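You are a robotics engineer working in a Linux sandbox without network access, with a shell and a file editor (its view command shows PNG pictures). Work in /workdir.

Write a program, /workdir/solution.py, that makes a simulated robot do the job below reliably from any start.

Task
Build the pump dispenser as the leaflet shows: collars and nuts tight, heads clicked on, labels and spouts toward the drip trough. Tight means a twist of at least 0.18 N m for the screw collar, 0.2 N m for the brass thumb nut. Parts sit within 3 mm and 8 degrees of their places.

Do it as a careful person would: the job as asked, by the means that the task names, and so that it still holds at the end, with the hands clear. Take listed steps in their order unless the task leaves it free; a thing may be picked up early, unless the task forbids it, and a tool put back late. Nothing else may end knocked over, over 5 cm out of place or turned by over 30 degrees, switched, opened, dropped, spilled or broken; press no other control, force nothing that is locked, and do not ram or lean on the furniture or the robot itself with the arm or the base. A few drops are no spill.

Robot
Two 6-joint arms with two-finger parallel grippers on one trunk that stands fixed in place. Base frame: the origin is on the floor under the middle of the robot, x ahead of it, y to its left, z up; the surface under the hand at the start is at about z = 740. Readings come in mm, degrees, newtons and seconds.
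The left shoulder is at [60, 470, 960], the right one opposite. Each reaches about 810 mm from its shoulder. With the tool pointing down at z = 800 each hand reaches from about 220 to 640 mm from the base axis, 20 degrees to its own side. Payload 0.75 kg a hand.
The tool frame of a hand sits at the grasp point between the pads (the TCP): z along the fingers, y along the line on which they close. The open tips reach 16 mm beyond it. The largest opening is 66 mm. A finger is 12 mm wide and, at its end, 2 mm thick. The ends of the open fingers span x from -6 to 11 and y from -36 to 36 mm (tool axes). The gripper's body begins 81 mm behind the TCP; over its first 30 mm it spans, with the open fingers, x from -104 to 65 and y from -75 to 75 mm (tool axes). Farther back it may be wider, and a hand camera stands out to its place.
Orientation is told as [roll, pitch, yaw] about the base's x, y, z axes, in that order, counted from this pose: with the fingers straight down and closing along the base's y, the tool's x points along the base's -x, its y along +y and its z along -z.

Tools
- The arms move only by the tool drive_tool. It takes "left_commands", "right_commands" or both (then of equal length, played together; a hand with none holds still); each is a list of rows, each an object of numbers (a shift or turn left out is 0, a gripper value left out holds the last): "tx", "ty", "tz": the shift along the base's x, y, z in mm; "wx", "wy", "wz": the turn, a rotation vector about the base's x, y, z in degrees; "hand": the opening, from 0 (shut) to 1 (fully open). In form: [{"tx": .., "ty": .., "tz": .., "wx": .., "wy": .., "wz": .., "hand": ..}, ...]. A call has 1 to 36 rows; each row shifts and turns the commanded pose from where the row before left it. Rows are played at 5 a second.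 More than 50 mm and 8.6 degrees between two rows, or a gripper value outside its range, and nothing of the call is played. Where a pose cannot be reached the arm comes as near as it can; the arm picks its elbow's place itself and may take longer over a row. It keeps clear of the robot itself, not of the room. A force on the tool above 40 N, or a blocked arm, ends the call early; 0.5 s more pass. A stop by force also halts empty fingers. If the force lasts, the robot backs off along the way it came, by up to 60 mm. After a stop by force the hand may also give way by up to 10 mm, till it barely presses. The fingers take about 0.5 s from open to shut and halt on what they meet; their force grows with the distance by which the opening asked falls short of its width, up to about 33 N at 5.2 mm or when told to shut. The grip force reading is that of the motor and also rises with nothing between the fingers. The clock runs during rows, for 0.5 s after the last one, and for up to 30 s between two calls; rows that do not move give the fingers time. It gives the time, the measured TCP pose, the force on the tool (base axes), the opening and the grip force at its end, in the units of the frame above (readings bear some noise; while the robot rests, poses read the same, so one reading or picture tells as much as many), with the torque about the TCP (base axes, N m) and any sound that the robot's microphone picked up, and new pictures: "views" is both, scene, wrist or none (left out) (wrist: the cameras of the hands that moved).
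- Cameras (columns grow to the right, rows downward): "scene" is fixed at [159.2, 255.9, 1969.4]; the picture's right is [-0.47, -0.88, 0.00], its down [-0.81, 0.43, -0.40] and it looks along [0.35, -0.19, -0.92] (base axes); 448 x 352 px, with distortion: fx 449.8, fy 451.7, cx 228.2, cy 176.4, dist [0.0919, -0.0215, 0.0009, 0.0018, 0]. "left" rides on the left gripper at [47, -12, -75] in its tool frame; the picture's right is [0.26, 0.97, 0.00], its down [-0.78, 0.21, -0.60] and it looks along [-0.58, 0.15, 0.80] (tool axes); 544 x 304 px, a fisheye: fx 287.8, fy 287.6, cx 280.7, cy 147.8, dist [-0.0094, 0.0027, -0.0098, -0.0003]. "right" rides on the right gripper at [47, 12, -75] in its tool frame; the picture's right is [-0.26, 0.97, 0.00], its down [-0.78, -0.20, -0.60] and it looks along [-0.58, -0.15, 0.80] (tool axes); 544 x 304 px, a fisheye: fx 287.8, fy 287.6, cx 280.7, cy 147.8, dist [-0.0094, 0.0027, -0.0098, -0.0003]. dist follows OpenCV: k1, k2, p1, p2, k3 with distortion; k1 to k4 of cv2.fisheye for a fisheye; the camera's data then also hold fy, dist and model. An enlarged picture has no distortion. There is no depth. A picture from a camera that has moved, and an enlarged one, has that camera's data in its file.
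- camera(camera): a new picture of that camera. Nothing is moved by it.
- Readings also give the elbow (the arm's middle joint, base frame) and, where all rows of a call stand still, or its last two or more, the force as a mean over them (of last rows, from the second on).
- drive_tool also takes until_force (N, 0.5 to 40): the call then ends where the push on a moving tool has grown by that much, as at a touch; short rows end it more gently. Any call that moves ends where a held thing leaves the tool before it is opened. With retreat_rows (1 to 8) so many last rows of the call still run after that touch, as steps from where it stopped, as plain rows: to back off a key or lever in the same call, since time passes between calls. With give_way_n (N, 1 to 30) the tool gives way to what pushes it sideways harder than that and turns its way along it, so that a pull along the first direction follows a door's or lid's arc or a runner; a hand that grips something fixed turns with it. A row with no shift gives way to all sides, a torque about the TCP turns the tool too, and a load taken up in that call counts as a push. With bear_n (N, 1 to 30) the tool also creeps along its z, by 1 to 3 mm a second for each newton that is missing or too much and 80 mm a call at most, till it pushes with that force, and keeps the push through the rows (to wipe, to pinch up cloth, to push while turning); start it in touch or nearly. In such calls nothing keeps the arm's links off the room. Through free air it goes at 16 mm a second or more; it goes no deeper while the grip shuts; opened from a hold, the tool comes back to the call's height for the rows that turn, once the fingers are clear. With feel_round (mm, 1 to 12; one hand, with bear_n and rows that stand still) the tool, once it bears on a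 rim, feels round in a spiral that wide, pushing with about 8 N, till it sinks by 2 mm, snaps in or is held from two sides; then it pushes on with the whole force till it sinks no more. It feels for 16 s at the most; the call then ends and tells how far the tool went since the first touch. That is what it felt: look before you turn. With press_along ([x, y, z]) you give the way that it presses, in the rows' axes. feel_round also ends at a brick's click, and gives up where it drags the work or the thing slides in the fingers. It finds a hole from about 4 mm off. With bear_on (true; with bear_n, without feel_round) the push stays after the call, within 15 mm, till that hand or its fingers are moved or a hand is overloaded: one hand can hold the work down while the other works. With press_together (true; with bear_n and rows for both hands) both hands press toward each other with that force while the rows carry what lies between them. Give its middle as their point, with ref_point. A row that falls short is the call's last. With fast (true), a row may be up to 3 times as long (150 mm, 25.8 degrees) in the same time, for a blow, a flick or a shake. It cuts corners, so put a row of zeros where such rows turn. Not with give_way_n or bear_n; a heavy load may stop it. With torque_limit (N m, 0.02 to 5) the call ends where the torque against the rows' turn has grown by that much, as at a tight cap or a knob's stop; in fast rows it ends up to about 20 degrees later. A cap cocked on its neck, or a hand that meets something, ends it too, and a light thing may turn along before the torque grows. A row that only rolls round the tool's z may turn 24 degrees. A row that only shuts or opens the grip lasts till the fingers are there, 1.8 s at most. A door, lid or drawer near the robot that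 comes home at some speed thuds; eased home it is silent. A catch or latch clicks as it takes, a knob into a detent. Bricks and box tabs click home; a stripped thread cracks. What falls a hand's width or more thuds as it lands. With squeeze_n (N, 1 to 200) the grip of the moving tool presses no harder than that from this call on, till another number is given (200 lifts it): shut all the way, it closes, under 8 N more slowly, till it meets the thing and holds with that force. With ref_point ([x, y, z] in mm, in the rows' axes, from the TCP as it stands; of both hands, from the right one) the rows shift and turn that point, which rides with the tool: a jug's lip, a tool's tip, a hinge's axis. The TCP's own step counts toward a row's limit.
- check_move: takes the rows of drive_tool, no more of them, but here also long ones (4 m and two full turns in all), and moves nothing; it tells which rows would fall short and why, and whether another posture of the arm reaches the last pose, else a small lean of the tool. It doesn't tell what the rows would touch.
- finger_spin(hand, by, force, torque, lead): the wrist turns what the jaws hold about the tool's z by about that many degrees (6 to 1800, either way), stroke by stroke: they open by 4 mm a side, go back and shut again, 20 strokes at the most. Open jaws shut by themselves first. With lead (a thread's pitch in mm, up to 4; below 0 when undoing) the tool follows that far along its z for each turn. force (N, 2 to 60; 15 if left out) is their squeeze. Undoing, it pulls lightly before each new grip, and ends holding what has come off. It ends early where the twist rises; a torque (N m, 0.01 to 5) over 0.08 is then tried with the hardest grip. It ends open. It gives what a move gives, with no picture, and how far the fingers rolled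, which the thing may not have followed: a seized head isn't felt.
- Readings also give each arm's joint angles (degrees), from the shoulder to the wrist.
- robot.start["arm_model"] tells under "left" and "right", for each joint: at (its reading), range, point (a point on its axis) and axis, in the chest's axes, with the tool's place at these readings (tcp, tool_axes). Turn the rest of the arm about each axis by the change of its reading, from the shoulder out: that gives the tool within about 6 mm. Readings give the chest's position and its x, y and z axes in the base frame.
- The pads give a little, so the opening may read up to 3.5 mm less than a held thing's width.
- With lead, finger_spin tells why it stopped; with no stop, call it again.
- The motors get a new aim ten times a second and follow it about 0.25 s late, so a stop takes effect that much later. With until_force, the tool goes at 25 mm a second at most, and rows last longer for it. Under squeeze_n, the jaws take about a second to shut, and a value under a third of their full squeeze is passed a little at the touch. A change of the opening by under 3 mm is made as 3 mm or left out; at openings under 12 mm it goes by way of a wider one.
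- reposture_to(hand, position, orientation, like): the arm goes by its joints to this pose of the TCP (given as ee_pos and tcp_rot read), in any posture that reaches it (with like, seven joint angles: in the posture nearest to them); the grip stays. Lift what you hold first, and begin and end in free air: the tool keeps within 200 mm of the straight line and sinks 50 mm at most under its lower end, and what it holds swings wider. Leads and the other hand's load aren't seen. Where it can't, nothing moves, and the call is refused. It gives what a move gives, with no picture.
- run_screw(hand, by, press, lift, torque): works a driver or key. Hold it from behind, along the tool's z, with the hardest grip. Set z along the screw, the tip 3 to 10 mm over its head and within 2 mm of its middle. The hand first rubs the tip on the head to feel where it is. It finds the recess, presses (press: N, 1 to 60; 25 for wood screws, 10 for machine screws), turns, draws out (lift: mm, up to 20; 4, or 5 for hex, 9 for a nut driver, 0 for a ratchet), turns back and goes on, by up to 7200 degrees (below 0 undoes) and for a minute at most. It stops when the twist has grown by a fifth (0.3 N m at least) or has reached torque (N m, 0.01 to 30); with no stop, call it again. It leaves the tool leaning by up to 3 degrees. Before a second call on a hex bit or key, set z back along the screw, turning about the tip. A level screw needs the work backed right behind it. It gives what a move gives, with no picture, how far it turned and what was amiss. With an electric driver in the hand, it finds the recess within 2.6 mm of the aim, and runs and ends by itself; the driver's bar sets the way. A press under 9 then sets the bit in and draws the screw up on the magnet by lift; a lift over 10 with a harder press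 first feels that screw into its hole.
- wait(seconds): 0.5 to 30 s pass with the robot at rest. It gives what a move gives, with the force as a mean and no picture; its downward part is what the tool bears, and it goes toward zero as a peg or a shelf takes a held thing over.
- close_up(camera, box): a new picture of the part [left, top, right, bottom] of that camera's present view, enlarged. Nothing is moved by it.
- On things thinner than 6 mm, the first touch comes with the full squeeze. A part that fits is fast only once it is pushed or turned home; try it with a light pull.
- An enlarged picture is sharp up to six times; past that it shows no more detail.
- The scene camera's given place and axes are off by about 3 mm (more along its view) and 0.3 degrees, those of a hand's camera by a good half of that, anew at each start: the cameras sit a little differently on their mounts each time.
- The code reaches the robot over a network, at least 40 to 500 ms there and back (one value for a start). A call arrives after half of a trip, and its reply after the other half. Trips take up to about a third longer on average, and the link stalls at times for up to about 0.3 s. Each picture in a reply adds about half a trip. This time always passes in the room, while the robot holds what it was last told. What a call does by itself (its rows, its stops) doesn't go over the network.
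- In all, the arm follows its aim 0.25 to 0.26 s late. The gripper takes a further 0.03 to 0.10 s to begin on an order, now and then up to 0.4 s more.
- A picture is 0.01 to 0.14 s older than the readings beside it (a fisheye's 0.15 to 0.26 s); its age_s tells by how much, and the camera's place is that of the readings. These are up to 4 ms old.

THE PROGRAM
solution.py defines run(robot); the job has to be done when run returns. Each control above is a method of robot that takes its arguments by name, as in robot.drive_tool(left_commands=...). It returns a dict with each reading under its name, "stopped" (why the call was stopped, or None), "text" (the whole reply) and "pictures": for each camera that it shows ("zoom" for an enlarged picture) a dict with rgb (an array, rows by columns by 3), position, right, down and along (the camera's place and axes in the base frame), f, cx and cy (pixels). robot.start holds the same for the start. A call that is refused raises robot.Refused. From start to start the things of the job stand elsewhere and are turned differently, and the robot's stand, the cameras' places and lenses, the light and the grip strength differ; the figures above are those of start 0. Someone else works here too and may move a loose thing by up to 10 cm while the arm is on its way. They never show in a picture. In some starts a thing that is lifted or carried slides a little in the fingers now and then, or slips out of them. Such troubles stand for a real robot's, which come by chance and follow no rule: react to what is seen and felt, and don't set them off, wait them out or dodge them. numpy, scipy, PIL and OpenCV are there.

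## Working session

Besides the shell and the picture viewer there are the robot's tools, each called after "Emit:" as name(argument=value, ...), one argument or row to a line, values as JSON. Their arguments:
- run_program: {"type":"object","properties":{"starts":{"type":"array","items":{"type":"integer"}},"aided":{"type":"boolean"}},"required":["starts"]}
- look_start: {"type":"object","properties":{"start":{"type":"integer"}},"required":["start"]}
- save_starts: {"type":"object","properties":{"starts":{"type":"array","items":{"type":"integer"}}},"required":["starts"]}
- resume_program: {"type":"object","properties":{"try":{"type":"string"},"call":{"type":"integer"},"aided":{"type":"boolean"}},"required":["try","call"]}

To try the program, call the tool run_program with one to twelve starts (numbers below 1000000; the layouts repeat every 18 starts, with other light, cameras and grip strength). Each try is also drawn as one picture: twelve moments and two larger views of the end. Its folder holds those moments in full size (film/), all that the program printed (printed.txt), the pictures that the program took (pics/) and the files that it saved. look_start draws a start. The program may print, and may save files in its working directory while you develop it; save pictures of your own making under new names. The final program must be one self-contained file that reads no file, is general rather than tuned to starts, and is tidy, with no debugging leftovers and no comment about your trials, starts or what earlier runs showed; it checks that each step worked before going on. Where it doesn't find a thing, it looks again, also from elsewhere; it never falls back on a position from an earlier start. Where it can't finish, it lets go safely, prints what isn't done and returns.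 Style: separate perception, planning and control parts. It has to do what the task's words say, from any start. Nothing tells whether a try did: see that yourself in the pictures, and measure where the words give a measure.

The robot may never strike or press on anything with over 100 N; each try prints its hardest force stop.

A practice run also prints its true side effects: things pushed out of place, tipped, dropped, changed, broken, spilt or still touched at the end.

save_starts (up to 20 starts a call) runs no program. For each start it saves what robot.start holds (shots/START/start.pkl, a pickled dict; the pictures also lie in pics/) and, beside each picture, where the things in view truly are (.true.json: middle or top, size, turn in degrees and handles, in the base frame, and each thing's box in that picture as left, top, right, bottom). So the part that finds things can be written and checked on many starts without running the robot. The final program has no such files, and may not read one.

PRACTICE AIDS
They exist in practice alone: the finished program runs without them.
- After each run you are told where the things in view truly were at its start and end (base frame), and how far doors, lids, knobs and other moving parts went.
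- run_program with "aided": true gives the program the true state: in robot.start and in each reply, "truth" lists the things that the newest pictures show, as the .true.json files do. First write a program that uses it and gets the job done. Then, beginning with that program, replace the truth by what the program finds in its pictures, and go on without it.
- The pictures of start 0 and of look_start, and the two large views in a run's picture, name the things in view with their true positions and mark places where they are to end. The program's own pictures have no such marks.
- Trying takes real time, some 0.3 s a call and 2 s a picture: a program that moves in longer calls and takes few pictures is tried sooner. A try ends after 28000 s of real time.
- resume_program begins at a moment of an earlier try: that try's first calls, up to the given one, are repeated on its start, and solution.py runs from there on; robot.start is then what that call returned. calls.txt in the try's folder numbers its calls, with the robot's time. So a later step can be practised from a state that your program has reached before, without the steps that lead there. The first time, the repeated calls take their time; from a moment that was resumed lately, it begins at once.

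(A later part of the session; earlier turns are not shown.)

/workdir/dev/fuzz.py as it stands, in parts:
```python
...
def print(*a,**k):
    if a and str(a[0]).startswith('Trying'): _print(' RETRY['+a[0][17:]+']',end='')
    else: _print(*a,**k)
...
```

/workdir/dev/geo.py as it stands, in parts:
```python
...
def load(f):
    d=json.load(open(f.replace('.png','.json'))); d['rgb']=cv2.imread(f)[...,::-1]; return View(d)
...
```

Emit:
run_program(
  starts=[170,171,172,173,174,175,176,177,178,179,180,181],
)

```text
start 170: the program ran to its end; ended at 1846 s after 1055 calls; force stops 0; side effects: none; picture: runs/064_start170/film.png
truly, at the start (base frame, mm): dispenser stand middle [602.0, 42.0, 812.0], turned -90.0 degrees; drip trough middle [418.0, -40.0, 749.0], turned -82.0 degrees; shampoo flask middle [448.0, 170.0, 793.0], turned -61.0 degrees; dip tube middle [646.0, 364.0, 821.0], turned -100.0 degrees; conditioner flask middle [442.0, 251.0, 793.0], turned -109.0 degrees; dip tube middle [635.0, 305.0, 821.0], turned -100.0 degrees; body wash flask middle [446.0, 384.0, 793.0], turned -57.0 degrees; dip tube middle [624.0, 246.0, 821.0], turned -100.0 degrees; locking bar middle [648.0, -243.0, 762.0], turned -72.0 degrees; screw collar middle [474.0, -190.0, 748.0], turned -77.0 degrees; pump head middle [542.0, -131.0, 751.0], turned -119.0 degrees; screw collar middle [360.0, -205.0, 748.0], turned -123.0 degrees; pump head middle [501.0, -259.0, 751.0], turned -116.0 degrees; screw collar middle [496.0, -372.0, 748.0], turned -67.0 degrees; pump head middle [523.0, -320.0, 751.0], turned -92.0 degrees; brass thumb nut middle [340.0, -318.0, 747.0], turned -119.0 degrees
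truly, at the end (base frame, mm): dispenser stand middle [404.0, 179.0, 812.0], turned -89.0 degrees; drip trough middle [370.0, 179.0, 759.0], turned -89.0 degrees; shampoo flask middle [423.0, 246.0, 803.0], turned -90.0 degrees; dip tube middle [423.0, 246.0, 829.0], turned 146.0 degrees; conditioner flask middle [425.0, 180.0, 803.0], turned -90.0 degrees; dip tube middle [425.0, 180.0, 829.0], turned 172.0 degrees; body wash flask middle [427.0, 114.0, 803.0], turned -90.0 degrees; dip tube middle [427.0, 113.0, 829.0], turned -155.0 degrees; locking bar middle [424.0, 180.0, 866.0], turned -89.0 degrees; screw collar middle [427.0, 114.0, 853.0], turned -45.0 degrees; pump head middle [409.0, 113.0, 898.0], turned -89.0 degrees; screw collar middle [423.0, 246.0, 853.0], turned 178.0 degrees; pump head middle [405.0, 246.0, 897.0], turned -89.0 degrees; screw collar middle [425.0, 180.0, 853.0], turned -128.0 degrees; pump head middle [407.0, 180.0, 897.0], turned -89.0 degrees; brass thumb nut middle [427.0, 68.0, 878.0], turned 57.0 degrees
The dispenser is built.

start 171: the program ran to its end; ended at 1649 s after 1029 calls; force stops 0; side effects: none; picture: runs/064_start171/film.png
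truly, at the start (base frame, mm): dispenser stand middle [582.0, 130.0, 812.0], turned -67.0 degrees; drip trough middle [382.0, 137.0, 749.0], turned -73.0 degrees; shampoo flask middle [349.0, 281.0, 793.0], turned -77.0 degrees; dip tube middle [657.0, 476.0, 821.0], turned -118.0 degrees; conditioner flask middle [443.0, 349.0, 793.0], turned -111.0 degrees; dip tube middle [629.0, 423.0, 821.0], turned -118.0 degrees; body wash flask middle [332.0, 439.0, 793.0], turned -79.0 degrees; dip tube middle [600.0, 370.0, 821.0], turned -118.0 degrees; locking bar middle [630.0, -169.0, 762.0], turned -97.0 degrees; screw collar middle [362.0, -54.0, 748.0], turned -98.0 degrees; pump head middle [437.0, -49.0, 751.0], turned -62.0 degrees; screw collar middle [447.0, -113.0, 748.0], turned -117.0 degrees; pump head middle [540.0, -144.0, 751.0], turned -68.0 degrees; screw collar middle [423.0, -179.0, 748.0], turned -59.0 degrees; pump head middle [488.0, -241.0, 751.0], turned -124.0 degrees; brass thumb nut middle [578.0, -329.0, 747.0], turned -74.0 degrees
truly, at the end (base frame, mm): dispenser stand middle [457.0, 277.0, 812.0], turned -57.0 degrees; drip trough middle [428.0, 259.0, 759.0], turned -57.0 degrees; shampoo flask middle [439.0, 344.0, 803.0], turned -57.0 degrees; dip tube middle [512.0, 233.0, 829.0], turned -12.0 degrees; conditioner flask middle [475.0, 288.0, 803.0], turned -58.0 degrees; dip tube middle [475.0, 288.0, 829.0], turned 84.0 degrees; body wash flask middle [511.0, 233.0, 803.0], turned -57.0 degrees; dip tube middle [440.0, 344.0, 829.0], turned -135.0 degrees; locking bar middle [475.0, 289.0, 866.0], turned -57.0 degrees; screw collar middle [475.0, 288.0, 853.0], turned -119.0 degrees; pump head middle [496.0, 223.0, 897.0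], turned -58.0 degrees; screw collar middle [439.0, 344.0, 853.0], turned -31.0 degrees; pump head middle [460.0, 279.0, 897.0], turned -58.0 degrees; screw collar middle [511.0, 233.0, 853.0], turned -71.0 degrees; pump head middle [424.0, 334.0, 897.0], turned -59.0 degrees; brass thumb nut middle [414.0, 382.0, 878.0], turned 149.0 degrees
The dispenser is built.

start 172: the program ran to its end; ended at 2046 s after 1068 calls; force stops 0; side effects: none; picture: runs/064_start172/film.png
truly, at the start (base frame, mm): dispenser stand middle [596.0, 96.0, 812.0], turned -105.0 degrees; drip trough middle [413.0, 89.0, 749.0], turned -82.0 degrees; shampoo flask middle [333.0, 154.0, 793.0], turned -57.0 degrees; conditioner flask middle [349.0, 287.0, 793.0], turned -89.0 degrees; dip tube middle [589.0, 380.0, 821.0], turned -70.0 degrees; body wash flask middle [452.0, 372.0, 793.0], turned -101.0 degrees; dip tube middle [610.0, 324.0, 821.0], turned -70.0 degrees; locking bar middle [683.0, -215.0, 762.0], turned -79.0 degrees; screw collar middle [389.0, -49.0, 748.0], turned -110.0 degrees; pump head middle [463.0, -69.0, 751.0], turned -76.0 degrees; screw collar middle [426.0, -161.0, 748.0], turned -114.0 degrees; pump head middle [569.0, -98.0, 751.0], turned -105.0 degrees; screw collar middle [493.0, -273.0, 748.0], turned -84.0 degrees; pump head middle [579.0, -184.0, 751.0], turned -48.0 degrees; brass thumb nut middle [437.0, -314.0, 747.0], turned -57.0 degrees; brass thumb nut middle [409.0, -227.0, 747.0], turned -61.0 degrees
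truly, at the end (base frame, mm): dispenser stand middle [409.0, 173.0, 812.0], turned -106.0 degrees; drip trough middle [378.0, 183.0, 759.0], turned -106.0 degrees; shampoo flask middle [447.0, 230.0, 803.0], turned -106.0 degrees; dip tube middle [446.0, 230.0, 829.0], turned -143.0 degrees; conditioner flask middle [428.0, 167.0, 803.0], turned -106.0 degrees; dip tube middle [429.0, 167.0, 829.0], turned -92.0 degrees; body wash flask middle [409.0, 103.0, 803.0], turned -106.0 degrees; dip tube middle [409.0, 104.0, 829.0], turned 133.0 degrees; locking bar middle [429.0, 166.0, 866.0], turned -106.0 degrees; screw collar middle [428.0, 167.0, 853.0], turned -170.0 degrees; pump head middle [392.0, 109.0, 898.0], turned -106.0 degrees; screw collar middle [409.0, 103.0, 853.0], turned 12.0 degrees; pump head middle [429.0, 235.0, 898.0], turned -105.0 degrees; screw collar middle [447.0, 230.0, 853.0], turned -127.0 degrees; pump head middle [411.0, 172.0, 898.0], turned -104.0 degrees; brass thumb nut middle [397.0, 60.0, 878.0], turned -165.0 degrees
Trying again, as the thumb nut has turned in the fingers.
Trying again, as the left arm stopped: stopped in row 10 (left hand): the held thing left the tool; the commanded pose is now the measured one.
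The dispenser is built.

start 173: the program ran to its end; ended at 1695 s after 1044 calls; force stops 0; side effects: none; picture: runs/064_start173/film.png
truly, at the start (base frame, mm): dispenser stand middle [601.0, 86.0, 812.0], turned -106.0 degrees; drip trough middle [420.0, 97.0, 749.0], turned -92.0 degrees; shampoo flask middle [341.0, 160.0, 793.0], turned -118.0 degrees; dip tube middle [617.0, 388.0, 821.0], turned -88.0 degrees; conditioner flask middle [533.0, 328.0, 793.0], turned -61.0 degrees; dip tube middle [619.0, 328.0, 821.0], turned -88.0 degrees; body wash flask middle [451.0, 304.0, 793.0], turned -85.0 degrees; dip tube middle [621.0, 268.0, 821.0], turned -88.0 degrees; locking bar middle [648.0, -272.0, 762.0], turned -65.0 degrees; screw collar middle [472.0, -71.0, 748.0], turned -74.0 degrees; pump head middle [589.0, -101.0, 751.0], turned -90.0 degrees; screw collar middle [372.0, -123.0, 748.0], turned -60.0 degrees; pump head middle [462.0, -121.0, 751.0], turned -89.0 degrees; screw collar middle [457.0, -223.0, 748.0], turned -127.0 degrees; pump head middle [484.0, -170.0, 751.0], turned -96.0 degrees; brass thumb nut middle [336.0, -213.0, 747.0], turned -127.0 degrees
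truly, at the end (base frame, mm): dispenser stand middle [400.0, 189.0, 812.0], turned -99.0 degrees; drip trough middle [366.0, 196.0, 759.0], turned -99.0 degrees; shampoo flask middle [432.0, 251.0, 803.0], turned -100.0 degrees; dip tube middle [432.0, 251.0, 829.0], turned -130.0 degrees; conditioner flask middle [421.0, 186.0, 803.0], turned -101.0 degrees; dip tube middle [420.0, 186.0, 829.0], turned 124.0 degrees; body wash flask middle [410.0, 120.0, 803.0], turned -99.0 degrees; dip tube middle [409.0, 120.0, 829.0], turned 28.0 degrees; locking bar middle [421.0, 186.0, 866.0], turned 80.0 degrees; screw collar middle [421.0, 186.0, 853.0], turned 92.0 degrees; pump head middle [402.0, 190.0, 897.0], turned -102.0 degrees; screw collar middle [410.0, 120.0, 853.0], turned -51.0 degrees; pump head middle [414.0, 254.0, 897.0], turned -101.0 degrees; screw collar middle [432.0, 251.0, 853.0], turned 178.0 degrees; pump head middle [391.0, 123.0, 897.0], turned -100.0 degrees; brass thumb nut middle [439.0, 296.0, 878.0], turned 136.0 degrees
The dispenser is built.

start 174: the program ran to its end; ended at 1527 s after 965 calls; force stops 0; side effects: none; picture: runs/064_start174/film.png
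truly, at the start (base frame, mm): dispenser stand middle [588.0, 27.0, 812.0], turned -67.0 degrees; drip trough middle [432.0, 12.0, 749.0], turned -101.0 degrees; shampoo flask middle [383.0, 222.0, 793.0], turned -64.0 degrees; dip tube middle [660.0, 373.0, 821.0], turned -120.0 degrees; conditioner flask middle [515.0, 229.0, 793.0], turned -116.0 degrees; dip tube middle [630.0, 321.0, 821.0], turned -120.0 degrees; body wash flask middle [490.0, 297.0, 793.0], turned -93.0 degrees; dip tube middle [600.0, 269.0, 821.0], turned -120.0 degrees; locking bar middle [696.0, -278.0, 762.0], turned -103.0 degrees; screw collar middle [387.0, -129.0, 748.0], turned -86.0 degrees; pump head middle [531.0, -148.0, 751.0], turned -109.0 degrees; screw collar middle [300.0, -76.0, 748.0], turned -113.0 degrees; pump head middle [451.0, -191.0, 751.0], turned -62.0 degrees; screw collar middle [355.0, -189.0, 748.0], turned -124.0 degrees; pump head middle [555.0, -308.0, 751.0], turned -85.0 degrees; brass thumb nut middle [396.0, -359.0, 747.0], turned -127.0 degrees
truly, at the end (base frame, mm): dispenser stand middle [408.0, 231.0, 812.0], turned -53.0 degrees; drip trough middle [380.0, 211.0, 759.0], turned -53.0 degrees; shampoo flask middle [385.0, 296.0, 803.0], turned -54.0 degrees; dip tube middle [464.0, 191.0, 829.0], turned 145.0 degrees; conditioner flask middle [425.0, 243.0, 803.0], turned -54.0 degrees; dip tube middle [425.0, 244.0, 829.0], turned 170.0 degrees; body wash flask middle [464.0, 191.0, 803.0], turned -55.0 degrees; dip tube middle [385.0, 295.0, 829.0], turned 65.0 degrees; locking bar middle [425.0, 244.0, 866.0], turned -53.0 degrees; screw collar middle [425.0, 243.0, 853.0], turned -104.0 degrees; pump head middle [370.0, 284.0, 898.0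], turned -52.0 degrees; screw collar middle [464.0, 191.0, 853.0], turned -3.0 degrees; pump head middle [450.0, 180.0, 898.0], turned -52.0 degrees; screw collar middle [385.0, 296.0, 853.0], turned -91.0 degrees; pump head middle [410.0, 232.0, 896.0], turned -52.0 degrees; brass thumb nut middle [492.0, 154.0, 878.0], turned 89.0 degrees
Trying again, as the drip trough is not where it was.
Trying again, as the pump head does not sit right.
The dispenser is built.

start 175: the program ran to its end; ended at 1740 s after 1065 calls; force stops 0; side effects: none; picture: runs/064_start175/film.png
truly, at the start (base frame, mm): dispenser stand middle [572.0, 29.0, 812.0], turned -93.0 degrees; drip trough middle [431.0, 65.0, 749.0], turned -97.0 degrees; shampoo flask middle [435.0, 235.0, 793.0], turned -69.0 degrees; dip tube middle [713.0, 344.0, 821.0], turned -104.0 degrees; conditioner flask middle [594.0, 311.0, 793.0], turned -81.0 degrees; dip tube middle [699.0, 285.0, 821.0], turned -104.0 degrees; body wash flask middle [454.0, 327.0, 793.0], turned -97.0 degrees; dip tube middle [685.0, 227.0, 821.0], turned -104.0 degrees; locking bar middle [644.0, -318.0, 762.0], turned -90.0 degrees; screw collar middle [455.0, -112.0, 748.0], turned -82.0 degrees; pump head middle [579.0, -145.0, 751.0], turned -86.0 degrees; screw collar middle [333.0, -133.0, 748.0], turned -123.0 degrees; pump head middle [560.0, -192.0, 751.0], turned -88.0 degrees; screw collar middle [340.0, -281.0, 748.0], turned -64.0 degrees; pump head middle [433.0, -291.0, 751.0], turned -73.0 degrees; brass thumb nut middle [527.0, -416.0, 747.0], turned -119.0 degrees
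truly, at the end (base frame, mm): dispenser stand middle [421.0, 211.0, 812.0], turned -84.0 degrees; drip trough middle [387.0, 209.0, 759.0], turned -84.0 degrees; shampoo flask middle [435.0, 279.0, 803.0], turned -84.0 degrees; dip tube middle [435.0, 280.0, 829.0], turned -7.0 degrees; conditioner flask middle [442.0, 213.0, 803.0], turned -85.0 degrees; dip tube middle [443.0, 213.0, 829.0], turned -25.0 degrees; body wash flask middle [449.0, 148.0, 803.0], turned -84.0 degrees; dip tube middle [449.0, 147.0, 829.0], turned -83.0 degrees; locking bar middle [442.0, 214.0, 866.0], turned -84.0 degrees; screw collar middle [449.0, 148.0, 853.0], turned -91.0 degrees; pump head middle [424.0, 212.0, 897.0], turned -85.0 degrees; screw collar middle [435.0, 279.0, 853.0], turned 57.0 degrees; pump head middle [417.0, 278.0, 897.0], turned -85.0 degrees; screw collar middle [442.0, 213.0, 853.0], turned -96.0 degrees; pump head middle [431.0, 146.0, 898.0], turned -85.0 degrees; brass thumb nut middle [454.0, 102.0, 878.0], turned 104.0 degrees
The dispenser is built.

start 176: the program ran to its end; ended at 2383 s after 1193 calls; force stops 0; side effects: none; picture: runs/064_start176/film.png
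truly, at the start (base frame, mm): dispenser stand middle [604.0, 134.0, 812.0], turned -117.0 degrees; drip trough middle [457.0, 245.0, 749.0], turned -93.0 degrees; shampoo flask middle [337.0, 256.0, 793.0], turned -85.0 degrees; dip tube middle [565.0, 463.0, 821.0], turned -68.0 degrees; conditioner flask middle [402.0, 339.0, 793.0], turned -96.0 degrees; dip tube middle [588.0, 407.0, 821.0], turned -68.0 degrees; body wash flask middle [418.0, 408.0, 793.0], turned -75.0 degrees; dip tube middle [611.0, 352.0, 821.0], turned -68.0 degrees; locking bar middle [619.0, -192.0, 762.0], turned -77.0 degrees; screw collar middle [316.0, 55.0, 748.0], turned -73.0 degrees; pump head middle [522.0, -58.0, 751.0], turned -94.0 degrees; screw collar middle [406.0, -95.0, 748.0], turned -64.0 degrees; pump head middle [414.0, -25.0, 751.0], turned -83.0 degrees; screw collar middle [349.0, -156.0, 748.0], turned -102.0 degrees; pump head middle [523.0, -142.0, 751.0], turned -64.0 degrees; brass thumb nut middle [391.0, -212.0, 747.0], turned -82.0 degrees
truly, at the end (base frame, mm): dispenser stand middle [453.0, 207.0, 812.0], turned -117.0 degrees; drip trough middle [423.0, 223.0, 759.0], turned -117.0 degrees; shampoo flask middle [502.0, 256.0, 803.0], turned -117.0 degrees; dip tube middle [502.0, 256.0, 829.0], turned -73.0 degrees; conditioner flask middle [472.0, 198.0, 803.0], turned -119.0 degrees; dip tube middle [472.0, 198.0, 829.0], turned 126.0 degrees; body wash flask middle [442.0, 138.0, 803.0], turned -117.0 degrees; dip tube middle [442.0, 137.0, 829.0], turned -132.0 degrees; locking bar middle [472.0, 196.0, 866.0], turned -117.0 degrees; screw collar middle [472.0, 198.0, 853.0], turned -67.0 degrees; pump head middle [426.0, 146.0, 898.0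], turned -117.0 degrees; screw collar middle [442.0, 138.0, 853.0], turned 40.0 degrees; pump head middle [486.0, 264.0, 898.0], turned -117.0 degrees; screw collar middle [502.0, 256.0, 853.0], turned -131.0 degrees; pump head middle [456.0, 206.0, 898.0], turned -117.0 degrees; brass thumb nut middle [421.0, 98.0, 878.0], turned -154.0 degrees
Trying again, as the drip trough does not sit right.
Trying again, as the thumb nut is not on its thread.
Trying again, as the thumb nut slipped out of the fingers.
The dispenser is built.

start 177: the program ran to its end; ended at 1801 s after 994 calls; force stops 1, the hardest at 40 N; side effects: none; picture: runs/064_start177/film.png
truly, at the start (base frame, mm): dispenser stand middle [580.0, 83.0, 812.0], turned -90.0 degrees; drip trough middle [462.0, 54.0, 749.0], turned -106.0 degrees; shampoo flask middle [381.0, 250.0, 793.0], turned -71.0 degrees; dip tube middle [558.0, 380.0, 821.0], turned -98.0 degrees; conditioner flask middle [431.0, 319.0, 793.0], turned -101.0 degrees; dip tube middle [550.0, 320.0, 821.0], turned -98.0 degrees; body wash flask middle [400.0, 429.0, 793.0], turned -85.0 degrees; dip tube middle [541.0, 261.0, 821.0], turned -98.0 degrees; locking bar middle [714.0, -240.0, 762.0], turned -67.0 degrees; screw collar middle [330.0, -43.0, 748.0], turned -84.0 degrees; pump head middle [526.0, -157.0, 751.0], turned -81.0 degrees; screw collar middle [362.0, -136.0, 748.0], turned -110.0 degrees; pump head middle [435.0, -146.0, 751.0], turned -63.0 degrees; screw collar middle [434.0, -264.0, 748.0], turned -119.0 degrees; pump head middle [572.0, -216.0, 751.0], turned -77.0 degrees; brass thumb nut middle [580.0, -323.0, 747.0], turned -115.0 degrees
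truly, at the end (base frame, mm): dispenser stand middle [354.0, 186.0, 812.0], turned -74.0 degrees; drip trough middle [321.0, 176.0, 759.0], turned -74.0 degrees; shampoo flask middle [356.0, 256.0, 803.0], turned -74.0 degrees; dip tube middle [356.0, 256.0, 829.0], turned -115.0 degrees; conditioner flask middle [374.0, 192.0, 803.0], turned -74.0 degrees; dip tube middle [373.0, 192.0, 829.0], turned 121.0 degrees; body wash flask middle [392.0, 129.0, 803.0], turned -74.0 degrees; dip tube middle [391.0, 129.0, 829.0], turned -105.0 degrees; locking bar middle [374.0, 193.0, 866.0], turned 106.0 degrees; screw collar middle [356.0, 256.0, 853.0], turned 8.0 degrees; pump head middle [373.0, 124.0, 897.0], turned -75.0 degrees; screw collar middle [392.0, 129.0, 853.0], turned -16.0 degrees; pump head middle [338.0, 250.0, 897.0], turned -73.0 degrees; screw collar middle [374.0, 192.0, 853.0], turned -78.0 degrees; pump head middle [355.0, 189.0, 896.0], turned -79.0 degrees; brass thumb nut middle [405.0, 84.0, 878.0], turned 80.0 degrees
Trying again, as the left arm stopped: stopped in row 6 (left hand): the force on the tool passed its limit at 40 N (the readings are from after the stop); the commanded pose is now the measured one.
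Trying again, as the pump head is not where it was.
The dispenser is built.

start 178: the program ran to its end; ended at 2023 s after 1012 calls; force stops 0; side effects: none; picture: runs/064_start178/film.png
truly, at the start (base frame, mm): dispenser stand middle [534.0, 94.0, 812.0], turned -93.0 degrees; drip trough middle [395.0, 141.0, 749.0], turned -87.0 degrees; shampoo flask middle [334.0, 169.0, 793.0], turned -79.0 degrees; dip tube middle [644.0, 432.0, 821.0], turned -97.0 degrees; conditioner flask middle [524.0, 310.0, 793.0], turned -106.0 degrees; dip tube middle [637.0, 372.0, 821.0], turned -97.0 degrees; body wash flask middle [459.0, 456.0, 793.0], turned -49.0 degrees; dip tube middle [630.0, 313.0, 821.0], turned -97.0 degrees; locking bar middle [629.0, -240.0, 762.0], turned -96.0 degrees; screw collar middle [343.0, -78.0, 748.0], turned -56.0 degrees; pump head middle [412.0, -7.0, 751.0], turned -66.0 degrees; screw collar middle [434.0, -119.0, 748.0], turned -66.0 degrees; pump head middle [510.0, -107.0, 751.0], turned -68.0 degrees; screw collar middle [544.0, -280.0, 748.0], turned -125.0 degrees; pump head middle [435.0, -229.0, 751.0], turned -87.0 degrees; brass thumb nut middle [340.0, -262.0, 747.0], turned -110.0 degrees
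truly, at the end (base frame, mm): dispenser stand middle [429.0, 198.0, 812.0], turned -96.0 degrees; drip trough middle [395.0, 203.0, 759.0], turned -96.0 degrees; shampoo flask middle [456.0, 262.0, 803.0], turned -96.0 degrees; dip tube middle [456.0, 262.0, 829.0], turned -84.0 degrees; conditioner flask middle [450.0, 197.0, 803.0], turned -97.0 degrees; body wash flask middle [443.0, 131.0, 803.0], turned -96.0 degrees; dip tube middle [443.0, 131.0, 829.0], turned 10.0 degrees; locking bar middle [450.0, 196.0, 866.0], turned -96.0 degrees; screw collar middle [443.0, 131.0, 853.0], turned -59.0 degrees; pump head middle [438.0, 264.0, 897.0], turned -96.0 degrees; screw collar middle [450.0, 197.0, 853.0], turned -10.0 degrees; pump head middle [424.0, 133.0, 898.0], turned -95.0 degrees; screw collar middle [456.0, 262.0, 853.0], turned 22.0 degrees; pump head middle [432.0, 199.0, 897.0], turned -97.0 degrees; brass thumb nut middle [439.0, 85.0, 878.0], turned 0.0 degrees; brass thumb nut middle [461.0, 308.0, 878.0], turned 57.0 degrees
Trying again, as the drip trough is not where it was.
The dispenser is built.

start 179: the program ran to its end; ended at 1885 s after 1085 calls; force stops 0; side effects: none; picture: runs/064_start179/film.png
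truly, at the start (base frame, mm): dispenser stand middle [538.0, 56.0, 812.0], turned -96.0 degrees; drip trough middle [410.0, 48.0, 749.0], turned -84.0 degrees; shampoo flask middle [381.0, 220.0, 793.0], turned -126.0 degrees; dip tube middle [512.0, 450.0, 821.0], turned -56.0 degrees; conditioner flask middle [432.0, 307.0, 793.0], turned -70.0 degrees; dip tube middle [545.0, 400.0, 821.0], turned -56.0 degrees; body wash flask middle [424.0, 420.0, 793.0], turned -62.0 degrees; dip tube middle [578.0, 350.0, 821.0], turned -56.0 degrees; locking bar middle [637.0, -233.0, 762.0], turned -68.0 degrees; screw collar middle [368.0, -119.0, 748.0], turned -103.0 degrees; pump head middle [503.0, -135.0, 751.0], turned -84.0 degrees; screw collar middle [430.0, -148.0, 748.0], turned -51.0 degrees; pump head middle [529.0, -185.0, 751.0], turned -85.0 degrees; screw collar middle [449.0, -225.0, 748.0], turned -99.0 degrees; pump head middle [527.0, -283.0, 751.0], turned -89.0 degrees; brass thumb nut middle [458.0, -325.0, 747.0], turned -83.0 degrees
truly, at the end (base frame, mm): dispenser stand middle [434.0, 196.0, 812.0], turned -96.0 degrees; drip trough middle [400.0, 201.0, 759.0], turned -96.0 degrees; shampoo flask middle [462.0, 259.0, 803.0], turned -97.0 degrees; dip tube middle [461.0, 259.0, 829.0], turned -96.0 degrees; conditioner flask middle [455.0, 194.0, 803.0], turned -96.0 degrees; body wash flask middle [448.0, 128.0, 803.0], turned -97.0 degrees; dip tube middle [449.0, 128.0, 829.0], turned -68.0 degrees; locking bar middle [455.0, 193.0, 866.0], turned -96.0 degrees; screw collar middle [448.0, 128.0, 853.0], turned -4.0 degrees; pump head middle [436.0, 195.0, 898.0], turned -97.0 degrees; screw collar middle [455.0, 194.0, 853.0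], turned 1.0 degrees; pump head middle [443.0, 261.0, 897.0], turned -96.0 degrees; screw collar middle [462.0, 259.0, 853.0], turned -17.0 degrees; pump head middle [430.0, 130.0, 898.0], turned -96.0 degrees; brass thumb nut middle [467.0, 305.0, 878.0], turned -66.0 degrees; brass thumb nut middle [443.0, 82.0, 878.0], turned -38.0 degrees
Trying again, as the screw collar is not where it was.
Trying again, as the pump head has turned in the fingers.
Trying again, as the pump head does not go in.
The dispenser is built.

start 180: the program ran to its end; ended at 1671 s after 1018 calls; force stops 0; side effects: none; picture: runs/064_start180/film.png
truly, at the start (base frame, mm): dispenser stand middle [573.0, 53.0, 812.0], turned -85.0 degrees; drip trough middle [405.0, 40.0, 749.0], turned -104.0 degrees; shampoo flask middle [511.0, 243.0, 793.0], turned -111.0 degrees; dip tube middle [670.0, 391.0, 821.0], turned -85.0 degrees; conditioner flask middle [437.0, 247.0, 793.0], turned -67.0 degrees; dip tube middle [674.0, 331.0, 821.0], turned -85.0 degrees; body wash flask middle [589.0, 296.0, 793.0], turned -93.0 degrees; dip tube middle [679.0, 271.0, 821.0], turned -85.0 degrees; locking bar middle [641.0, -311.0, 762.0], turned -94.0 degrees; screw collar middle [396.0, -146.0, 748.0], turned -64.0 degrees; pump head middle [541.0, -118.0, 751.0], turned -113.0 degrees; screw collar middle [433.0, -206.0, 748.0], turned -99.0 degrees; pump head middle [510.0, -194.0, 751.0], turned -115.0 degrees; screw collar middle [327.0, -158.0, 748.0], turned -59.0 degrees; pump head middle [423.0, -276.0, 751.0], turned -108.0 degrees; brass thumb nut middle [358.0, -360.0, 747.0], turned -124.0 degrees
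truly, at the end (base frame, mm): dispenser stand middle [435.0, 258.0, 812.0], turned -74.0 degrees; drip trough middle [402.0, 250.0, 759.0], turned -74.0 degrees; shampoo flask middle [436.0, 328.0, 803.0], turned -75.0 degrees; dip tube middle [436.0, 327.0, 829.0], turned 47.0 degrees; conditioner flask middle [455.0, 264.0, 803.0], turned -74.0 degrees; body wash flask middle [474.0, 201.0, 803.0], turned -74.0 degrees; dip tube middle [474.0, 201.0, 829.0], turned -58.0 degrees; locking bar middle [455.0, 265.0, 866.0], turned -73.0 degrees; screw collar middle [474.0, 201.0, 853.0], turned -53.0 degrees; pump head middle [457.0, 195.0, 898.0], turned -73.0 degrees; screw collar middle [455.0, 264.0, 853.0], turned -23.0 degrees; pump head middle [418.0, 322.0, 897.0], turned -74.0 degrees; screw collar middle [436.0, 328.0, 853.0], turned -66.0 degrees; pump head middle [438.0, 260.0, 897.0], turned -75.0 degrees; brass thumb nut middle [424.0, 372.0, 878.0], turned 63.0 degrees; brass thumb nut middle [487.0, 157.0, 878.0], turned 135.0 degrees
Trying again, as the locking bar is not where it was.
The dispenser is built.

start 181: the program ran to its end; ended at 1865 s after 934 calls; force stops 1, the hardest at 40 N; side effects: none; picture: runs/064_start181/film.png
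truly, at the start (base frame, mm): dispenser stand middle [597.0, 42.0, 812.0], turned -108.0 degrees; drip trough middle [402.0, -23.0, 749.0], turned -66.0 degrees; shampoo flask middle [337.0, 184.0, 793.0], turned -103.0 degrees; dip tube middle [559.0, 375.0, 821.0], turned -54.0 degrees; conditioner flask middle [360.0, 314.0, 793.0], turned -118.0 degrees; dip tube middle [594.0, 326.0, 821.0], turned -54.0 degrees; body wash flask middle [452.0, 335.0, 793.0], turned -56.0 degrees; dip tube middle [629.0, 278.0, 821.0], turned -54.0 degrees; locking bar middle [604.0, -308.0, 762.0], turned -80.0 degrees; screw collar middle [306.0, -71.0, 748.0], turned -103.0 degrees; pump head middle [508.0, -144.0, 751.0], turned -104.0 degrees; screw collar middle [343.0, -187.0, 748.0], turned -125.0 degrees; pump head middle [512.0, -195.0, 751.0], turned -95.0 degrees; screw collar middle [440.0, -210.0, 748.0], turned -118.0 degrees; pump head middle [477.0, -285.0, 751.0], turned -87.0 degrees; brass thumb nut middle [449.0, -402.0, 747.0], turned -91.0 degrees
truly, at the end (base frame, mm): dispenser stand middle [434.0, 202.0, 812.0], turned -90.0 degrees; drip trough middle [400.0, 203.0, 759.0], turned -90.0 degrees; shampoo flask middle [455.0, 268.0, 803.0], turned -91.0 degrees; dip tube middle [455.0, 268.0, 829.0], turned -91.0 degrees; conditioner flask middle [456.0, 202.0, 803.0], turned -91.0 degrees; body wash flask middle [455.0, 135.0, 803.0], turned -91.0 degrees; dip tube middle [455.0, 135.0, 829.0], turned -23.0 degrees; locking bar middle [455.0, 203.0, 866.0], turned -90.0 degrees; screw collar middle [455.0, 135.0, 853.0], turned 104.0 degrees; pump head middle [436.0, 136.0, 897.0], turned -92.0 degrees; screw collar middle [456.0, 202.0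, 853.0], turned 106.0 degrees; pump head middle [437.0, 268.0, 897.0], turned -91.0 degrees; screw collar middle [455.0, 268.0, 853.0], turned -82.0 degrees; pump head middle [438.0, 201.0, 898.0], turned -91.0 degrees; brass thumb nut middle [456.0, 314.0, 878.0], turned 149.0 degrees; brass thumb nut middle [455.0, 90.0, 878.0], turned 79.0 degrees
Trying again, as the left arm stopped: stopped in row 1 (left hand): the force on the tool passed its limit at 40 N (the readings are from after the stop); the commanded pose is now the measured one.
The dispenser is built.
```

```bash
cd /workdir; du -sh runs; ls runs/064_start177 runs/064_start177/film; grep -n "limit" runs/064_start177/calls.txt runs/064_start181/calls.txt | cut -c1-300; head -5 runs/064_start177/calls.txt
```

```text
1.1G	runs
runs/064_start177:
calls.txt
film
film.png
pics
printed.txt
solution.py

runs/064_start177/film:
00_0s.png
01_54s.png
02_108s.png
03_173s.png
04_277s.png
05_424s.png
06_645s.png
07_794s.png
08_982s.png
09_1214s.png
10_1497s.png
11_1801s.png
1 0.9 s reposture_to
2 1.8 s reposture_to
3 6.2 s drive_tool
4 9.9 s drive_tool
5 10.1 s camera
```

View /workdir/runs/064_start177/film.png

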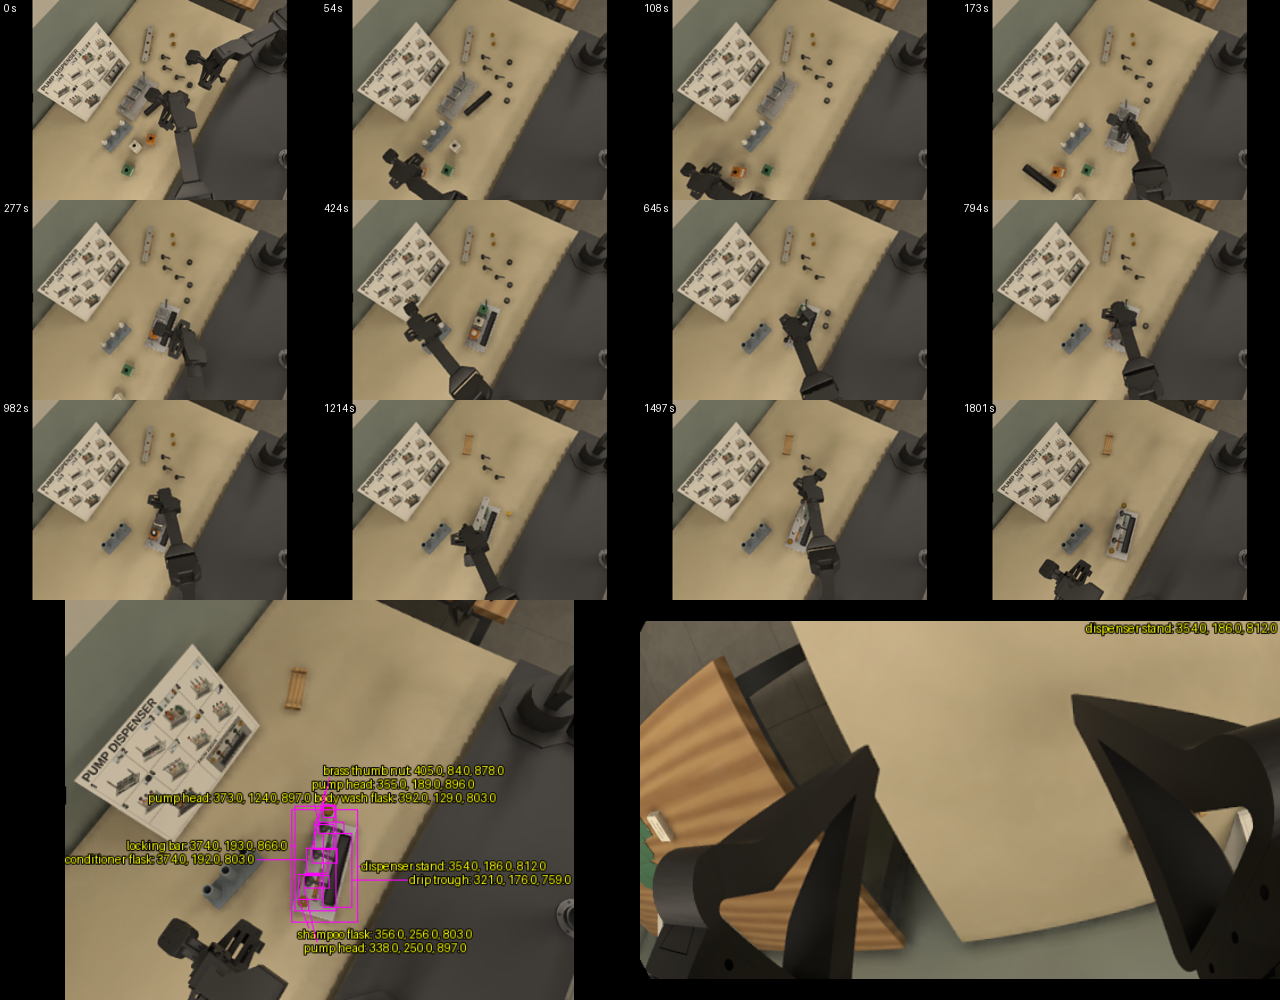

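```bash
cd /workdir && awk 'NF>4' runs/064_start177/calls.txt | head; awk 'NF>4' runs/064_start181/calls.txt | head; cat runs/064_start177/printed.txt | tail -5; ls runs/064_start177/pics | head -8; ls runs/064_start177/pics | wc -l; cat runs/064_start177/pics/$(ls runs/064_start177/pics | grep json | sed -n 20p); cat src/g_arm.py; cat dev/mk.py
```

```text
Trying again, as the left arm stopped: stopped in row 6 (left hand): the force on the tool passed its limit at 40 N (the readings are from after the stop); the commanded pose is now the measured one.
Trying again, as the pump head is not where it was.
The dispenser is built.
000_left.json
000_left.png
000_right.json
000_right.png
000_scene.json
000_scene.png
006_scene.json
006_scene.png
544
{"position": [386.4, 301.7, 961.4], "right": [-0.3115, 0.9502, -0.0105], "down": [0.7549, 0.2541, 0.6047], "along": [0.5772, 0.1804, -0.7964], "f": 287.8, "cx": 280.7, "cy": 147.8, "fy": 287.6, "dist": [-0.0094, 0.0027, -0.0098, -0.0003], "model": "fisheye", "age_s": 0.223}# ======================================================================================
# Control: moving an arm
# ======================================================================================

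TOUCH = np.zeros(3)


class Setback(Exception):
    """A step has not worked, but may be tried again."""


MISHAPS = (Setback, ValueError)     # the latter from a picture or a pose that leaves nothing to compute with


class Give:
    """Learns how far soft joints stay from their aims: by a bias, by sag under load, and by friction."""

    STIFFNESS = np.array([0.75, 4.6, 4.0, 0.18, 0.9, 0.18])     # N m for each degree

    def __init__(self):
        self.terms = np.c_[np.zeros(6), (0, 2.45, 1.8, 1, 1, 0), (0.35, 0.85, 0.45, 0.15, 0.22, 0.4)]
        self.covariance = np.tile(np.diag([0.1, 0.7, 0.2]) ** 2, (6, 1, 1))

    @staticmethod
    def causes(load, ways):
        return np.c_[np.ones(6), load, -ways]

    def expected(self, load, ways):
        return np.sum(self.terms * self.causes(load, ways), axis=1)

    def for_push(self, slopes, force):
        """How much farther the joints have to aim for the tool to push with a force."""
        return np.degrees(force @ slopes[:3]) / 1000 / self.STIFFNESS

    def unsettle(self, error):
        self.covariance[:, 0, 0] += np.square(error)

    def learn(self, load, ways, found):
        """Takes in what was found after a free move, for the joints that were driven."""
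        surprise = found - self.expected(load, ways)
        for joint in np.flatnonzero(ways):
            cause = self.causes(load, ways)[joint]
            shared = self.covariance[joint] @ cause
            gain = shared / (cause @ shared + (0.06, 0.12, 0.2, 0.05, 0.12, 0.08)[joint] ** 2)
            self.terms[joint] += gain * surprise[joint]
            self.covariance[joint] -= np.outer(gain, shared)


class Arm:
    REST = np.array([0.0, -10.0, 105.0, 0.0, 85.0, 0.0])
    IDLE = np.array([0.03, 0.04, 0.06, 0.08, 0.08, 0.15])   # joint moves that are not worth making
    ROW_KEYS = ("tx", "ty", "tz", "wx", "wy", "wz")

    def __init__(self, robot, world, side):
        self.robot, self.world, self.side, self.hand = robot, world, side, world.hands[side]
        self.give, self.heard, self.shut = Give(), "", False
        self.command, self.in_step = self.hand.reading, False

    def call(self, control, **arguments):
        try:
            reply = getattr(self.robot, control)(**arguments)
        except self.robot.Refused as refusal:
            raise Setback(f"the robot refused a move: {refusal}") from refusal
        self.world.read(reply)
        self.heard += str(reply.get("heard", ""))
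        return reply

    def aim_for(self, joints, ways=np.zeros(6), push=None):
        extra = 0 if push is None else self.give.for_push(jacobian(self.side, joints), push)
        return tool_pose(self.side, joints + extra - self.give.expected(gravity_load(self.side, joints), ways))

    def get_in_step(self):
        """Sets the commanded pose outright, which rows cannot do. It takes free air and a well bent elbow."""
        self.command, self.in_step = self.aim_for(self.hand.joints), True
        angles = Rotation.from_matrix(self.command[:3, :3] @ TOOL_DOWN).as_euler("xyz", degrees=True)
        self.call("reposture_to", hand=self.side, position=self.command[:3, 3].tolist(),
                  orientation=angles.tolist(), like=np.insert(self.hand.joints, 2, 0).tolist())

    def play(self, aims, opening=None, **options):
        """Drives the commanded pose through some aims, one row each where the limits allow it."""
        rows, grip = [], {} if opening is None else {"hand": min(opening / FULL_OPENING, 1.0)}
        self.shut = self.shut if opening is None else opening == 0
        for aim in aims:
            twist = twist_between(self.command, aim)
            count = 1 + int(max(np.linalg.norm(twist[:3]) / 49, np.linalg.norm(twist[3:]) / 25))
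            if np.linalg.norm(twist[3:]) / count > 8.4:
                options["fast"] = True
            rows += [dict(zip(self.ROW_KEYS, np.round(twist / count, 4).tolist()), **grip)] * count
            self.command = aim
        for first in range(0, len(rows), 36):
            reply = self.call("drive_tool", **{self.side + "_commands": rows[first:first + 36]}, **options)
            if reply["stopped"] or "out of reach" in reply["text"]:
                self.command, self.in_step = self.hand.reading, False
                self.hand.failures.append(self.hand.true_joints)
                self.check_load()
                raise Setback(f"the {self.side} arm stopped: {reply['stopped'] or 'out of reach'}")
        self.check_load()

    def check_load(self):
        thing = self.hand.held
        if thing and self.hand.opening < min(thing.handle.width / 3, 5):
            self.world.hand_over(thing, None)
            self.hand.held, thing.lost = None, True
            raise Setback(f"the {thing.kind.name} slipped out of the fingers")

    def follow(self, postures, pace=45.0, opening=None, push=None, **options):
        """Takes the joint readings through some postures at up to pace mm a row, easing out.

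        A move that touches something gives the force to push with, even if that is zero.
        """
        postures = np.vstack([self.hand.joints, postures])
        shifts = np.diff([tool_pose(self.side, joints)[:3, 3] for joints in postures], axis=0)
        turns = np.abs(np.diff(postures, axis=0)) * (5, 5, 4, 4, 4, 2)
        steps = np.maximum(np.linalg.norm(shifts, axis=1), turns.max(1))
        marks = np.r_[0, np.cumsum(steps + 1e-6)]
        stops, stride = [marks[-1]], 1.5
        while stops[0] > 1.5 * stride or stops[0] > pace / 2:
            stops.insert(0, stops[0] - min(stride, stops[0] / 1.5))
            stride = min(3 * stride, pace)
        aims, reached, ways = [], self.hand.joints, np.zeros(6)
        for stop in stops:
            joints = np.array([np.interp(stop, marks, column) for column in postures.T])
            change = joints - reached
            moving = (np.abs(change) > self.IDLE) | (change * ways > 0)
            ways = np.where(moving, np.sign(change), ways)
            if not aims:
                aims.append(self.aim_for(reached, 0.75 * ways))
            reached = np.where(moving, joints, reached)
            aims.append(self.aim_for(reached, ways, push))
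        self.play(aims + aims[-1:], opening, **options)
        self.give.unsettle(0.02 + min(marks[-1] / 4000, 0.1))
        if push is None and self.in_step:
            self.give.learn(self.hand.load, ways, self.hand.joints - joints_for(self.side, self.command))

    def line(self, start, end):
        """The joint readings along a straight way, as far as it lies within reach."""
        count = 2 + int(np.linalg.norm(twist_between(start, end)) / 10)
        poses = [blend(start, end, share) for share in np.linspace(0, 1, count)]
        return [self.hand.readings_for(pose if strain(self.hand, pose) < np.inf else within_reach(self.side, pose))
                for pose in poses]

    def go(self, goal, pace=25.0, opening=None, push=None):
        self.follow(self.line(self.hand.pose, goal)[1:], pace, opening, push)

    def travel(self, goal, opening=None):
        """A long move. After a setback, the fingers first let go of whatever they are not meant to carry."""
        if self.shut and not self.hand.held and self.hand.opening > 3:
            self.set_opening(self.hand.opening + 6)
        if not self.in_step:
            self.pass_over(tool_pose(self.side, self.REST + (self.hand.joints[0], 15, -15, 0, 0, self.hand.joints[5])))
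            self.get_in_step()
        self.pass_over(goal, opening)

    def pass_over(self, goal, opening=None):
        """Goes up, over whatever stands in between, and down to a goal."""
        height = travel_height(self.world, self.hand, goal)
        rise, sink = (self.line(pose, shifted(pose, max(height - pose[2, 3], 0) * UP))
                      for pose in (self.hand.pose, goal))
        over = np.linspace(rise[-1], sink[-1], 12)
        if opening is None or abs(opening - self.hand.opening) < 3:
            self.follow([*rise, *over, *sink[::-1]])
        else:
            self.follow([*rise, *over])
            self.follow(sink[::-1], opening=opening)
        self.allow_for_slip()

    def allow_for_slip(self):
        if self.hand.held:
            self.world.loosen(self.hand.held, (1, 0.1, 1, 0.3, 2, 0.5), self.hand.pose @ pose_of(PAD))

    def bear_down(self, force=0.0):
        """Stays where it is and presses down with a force, letting go of all other strain."""
        self.follow([self.hand.joints], push=-force * UP)

    def rest(self, swing=0.0):
        joints = self.REST + swing * np.eye(6)[0]
        if np.abs(joints - self.hand.true_joints).max() > 8:
            self.travel(tool_pose(self.side, joints), None if self.hand.held else FULL_OPENING)

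    def set_opening(self, opening, squeeze=200):
        self.play([self.command], opening, squeeze_n=squeeze)

    def grips(self, handle, squeeze=200):
        """Shuts the fingers, and tells whether they have stopped at a handle's width."""
        self.set_opening(0, squeeze)
        return abs(self.hand.opening + PAD_GIVE - handle.width) < handle.play

    def sight(self):
        return Sight(self.world, View(self.robot.camera(camera=self.side)["pictures"][self.side]), self.hand.camera)

    def look(self, *wanted):
        return self.sight().track(*wanted)

    def align(self, goal, wanted, tolerance, tries=4, height_weight=0.2):
        """Looks and corrects until the hand is at goal(), a pose that follows what is seen."""
        swing = max(0.7, np.radians(self.hand.held.kind.shape.radius) if self.hand.held else 0)
        for attempt in range(tries):
            sight = self.look(*wanted)
            miss = twist_between(self.hand.pose, goal(), apply(self.hand.pose, PAD))
            if attempt == tries - 1 or np.linalg.norm(miss * (1, 1, height_weight, 1, 1, swing)) < tolerance:
                return sight
            self.go(goal())


# mk.py final | mk.py [resume=folder:call] [until=n] [skip=a,b] [strict=1] [extra=file]
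import sys,glob
src=''.join(open(f).read() for f in sorted(glob.glob('/workdir/src/*.py')))
if sys.argv[1:]==['final']: open('/workdir/solution.py','w').write(src.rstrip()+'\n'); sys.exit()
c=dict(a.split('=') for a in sys.argv[1:]); extra=open(c.pop('extra')).read() if 'extra' in c else ''
if 'resume' in c: f,n=c['resume'].split(':'); c['resume']=glob.glob(f'/workdir/runs/{f}*')[0]+f'/ck/{n}.pkl'; c['call']=int(n); open(c['resume'])
for k in ('until','p','rows'):
    if k in c: c[k]=int(c[k])
if 'skip' in c: c['skip']=[int(x) for x in c['skip'].split(',')]
s=src+f'CFG={c!r}\n'+open('/workdir/dev/foot.py').read()+extra; compile(s,'s','exec'); open('/workdir/solution.py','w').write(s)
```

```bash
cd /workdir && for s in 177 181; do echo == $s; grep -n reposture runs/064_start$s/calls.txt; done
cat > dev/cams.py <<'E'
# cams.py run a b : calls with the camera's place
import sys,glob,json
run,a,b=sys.argv[1],int(sys.argv[2]),int(sys.argv[3])
for l in open(f'/workdir/runs/{run}/calls.txt'):
    n=int(l.split()[0])
    if a<=n<=b:
        s=l.strip()
        for f in glob.glob(f'/workdir/runs/{run}/pics/{n:03d}_*.json'):
            j=json.load(open(f)); s+=f"  {f.split('_')[-1][:-5]} {j['position']} {j['along']}"
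        print(s)
E
```

```text
== 177
1:1 0.9 s reposture_to
2:2 1.8 s reposture_to
917:917 1677.8 s reposture_to
== 181
1:1 1.0 s reposture_to
2:2 2.1 s reposture_to
129:129 268.4 s reposture_to
```

```bash
cd /workdir && python dev/cams.py 064_start177 900 925; echo; python dev/cams.py 064_start181 105 140
```

```text
900 1650.6 s camera  right [526.7, -198.5, 844.4] [0.7148, -0.1994, -0.6704]
901 1653.6 s drive_tool
902 1653.8 s camera  right [531.1, -196.7, 825.6] [0.7165, -0.1977, -0.669]
903 1656.5 s drive_tool
904 1657.8 s drive_tool  right [531.5, -197.3, 825.1] [0.7162, -0.1982, -0.6692]
905 1659.1 s drive_tool
906 1660.5 s drive_tool
907 1661.8 s drive_tool
908 1663.1 s drive_tool  right [258.9, -19.4, 843.2] [0.7229, -0.1981, -0.662]
909 1664.4 s drive_tool
910 1665.7 s drive_tool
911 1666.9 s drive_tool
912 1669.2 s drive_tool  right [254.5, -19.1, 853.4] [0.717, -0.2212, -0.6609]
913 1669.4 s camera
914 1671.2 s camera
915 1674.4 s drive_tool  right [501.2, -161.6, 878.0] [0.574, 0.0665, -0.8161]
916 1676.8 s drive_tool
917 1677.8 s reposture_to  right [500.7, -161.3, 858.6] [0.587, 0.0685, -0.8067]
918 1681.1 s drive_tool
919 1682.8 s drive_tool  right [498.6, -162.5, 835.0] [0.5784, 0.0625, -0.8133]
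920 1683.1 s camera
921 1687.7 s drive_tool
922 1689.2 s drive_tool  right [501.0, -159.9, 839.3] [0.5871, 0.0691, -0.8066]
923 1689.4 s close_up
924 1694.0 s drive_tool  right [501.3, -160.3, 839.7] [0.5841, 0.0728, -0.8083]
925 1694.2 s close_up

105 219.2 s drive_tool
106 221.5 s drive_tool
107 223.7 s drive_tool
108 226.0 s drive_tool  left [269.7, 31.6, 851.0] [0.6786, -0.2957, -0.6723]
109 226.4 s camera
110 230.8 s drive_tool
111 233.5 s drive_tool
112 233.9 s camera  left [268.1, 31.5, 853.1] [0.6863, -0.2863, -0.6685]
113 236.6 s drive_tool
114 237.0 s camera
115 239.2 s drive_tool
116 239.6 s camera  left [467.4, 117.9, 885.3] [0.8526, 0.0883, -0.515]
117 241.7 s drive_tool
118 243.8 s drive_tool
119 248.1 s drive_tool
120 248.5 s camera
121 251.4 s drive_tool
122 251.8 s camera
123 254.2 s drive_tool
124 260.3 s drive_tool  left [410.2, 116.6, 878.6] [0.8441, 0.1045, -0.5259]
125 261.8 s drive_tool
126 263.0 s drive_tool
127 263.4 s camera  left [451.1, 213.3, 883.1] [0.4926, -0.7343, -0.467]
128 267.2 s drive_tool
129 268.4 s reposture_to
130 271.5 s drive_tool
131 273.0 s drive_tool
132 273.4 s close_up
133 276.9 s drive_tool
134 277.3 s camera
135 280.8 s drive_tool
136 283.1 s drive_tool  left [405.7, 280.7, 882.6] [0.5183, -0.7106, -0.476]
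137 283.5 s camera
138 286.2 s drive_tool
139 286.6 s camera
140 288.9 s drive_tool  left [282.8, 24.7, 874.1] [0.5382, -0.2241, -0.8124]
```

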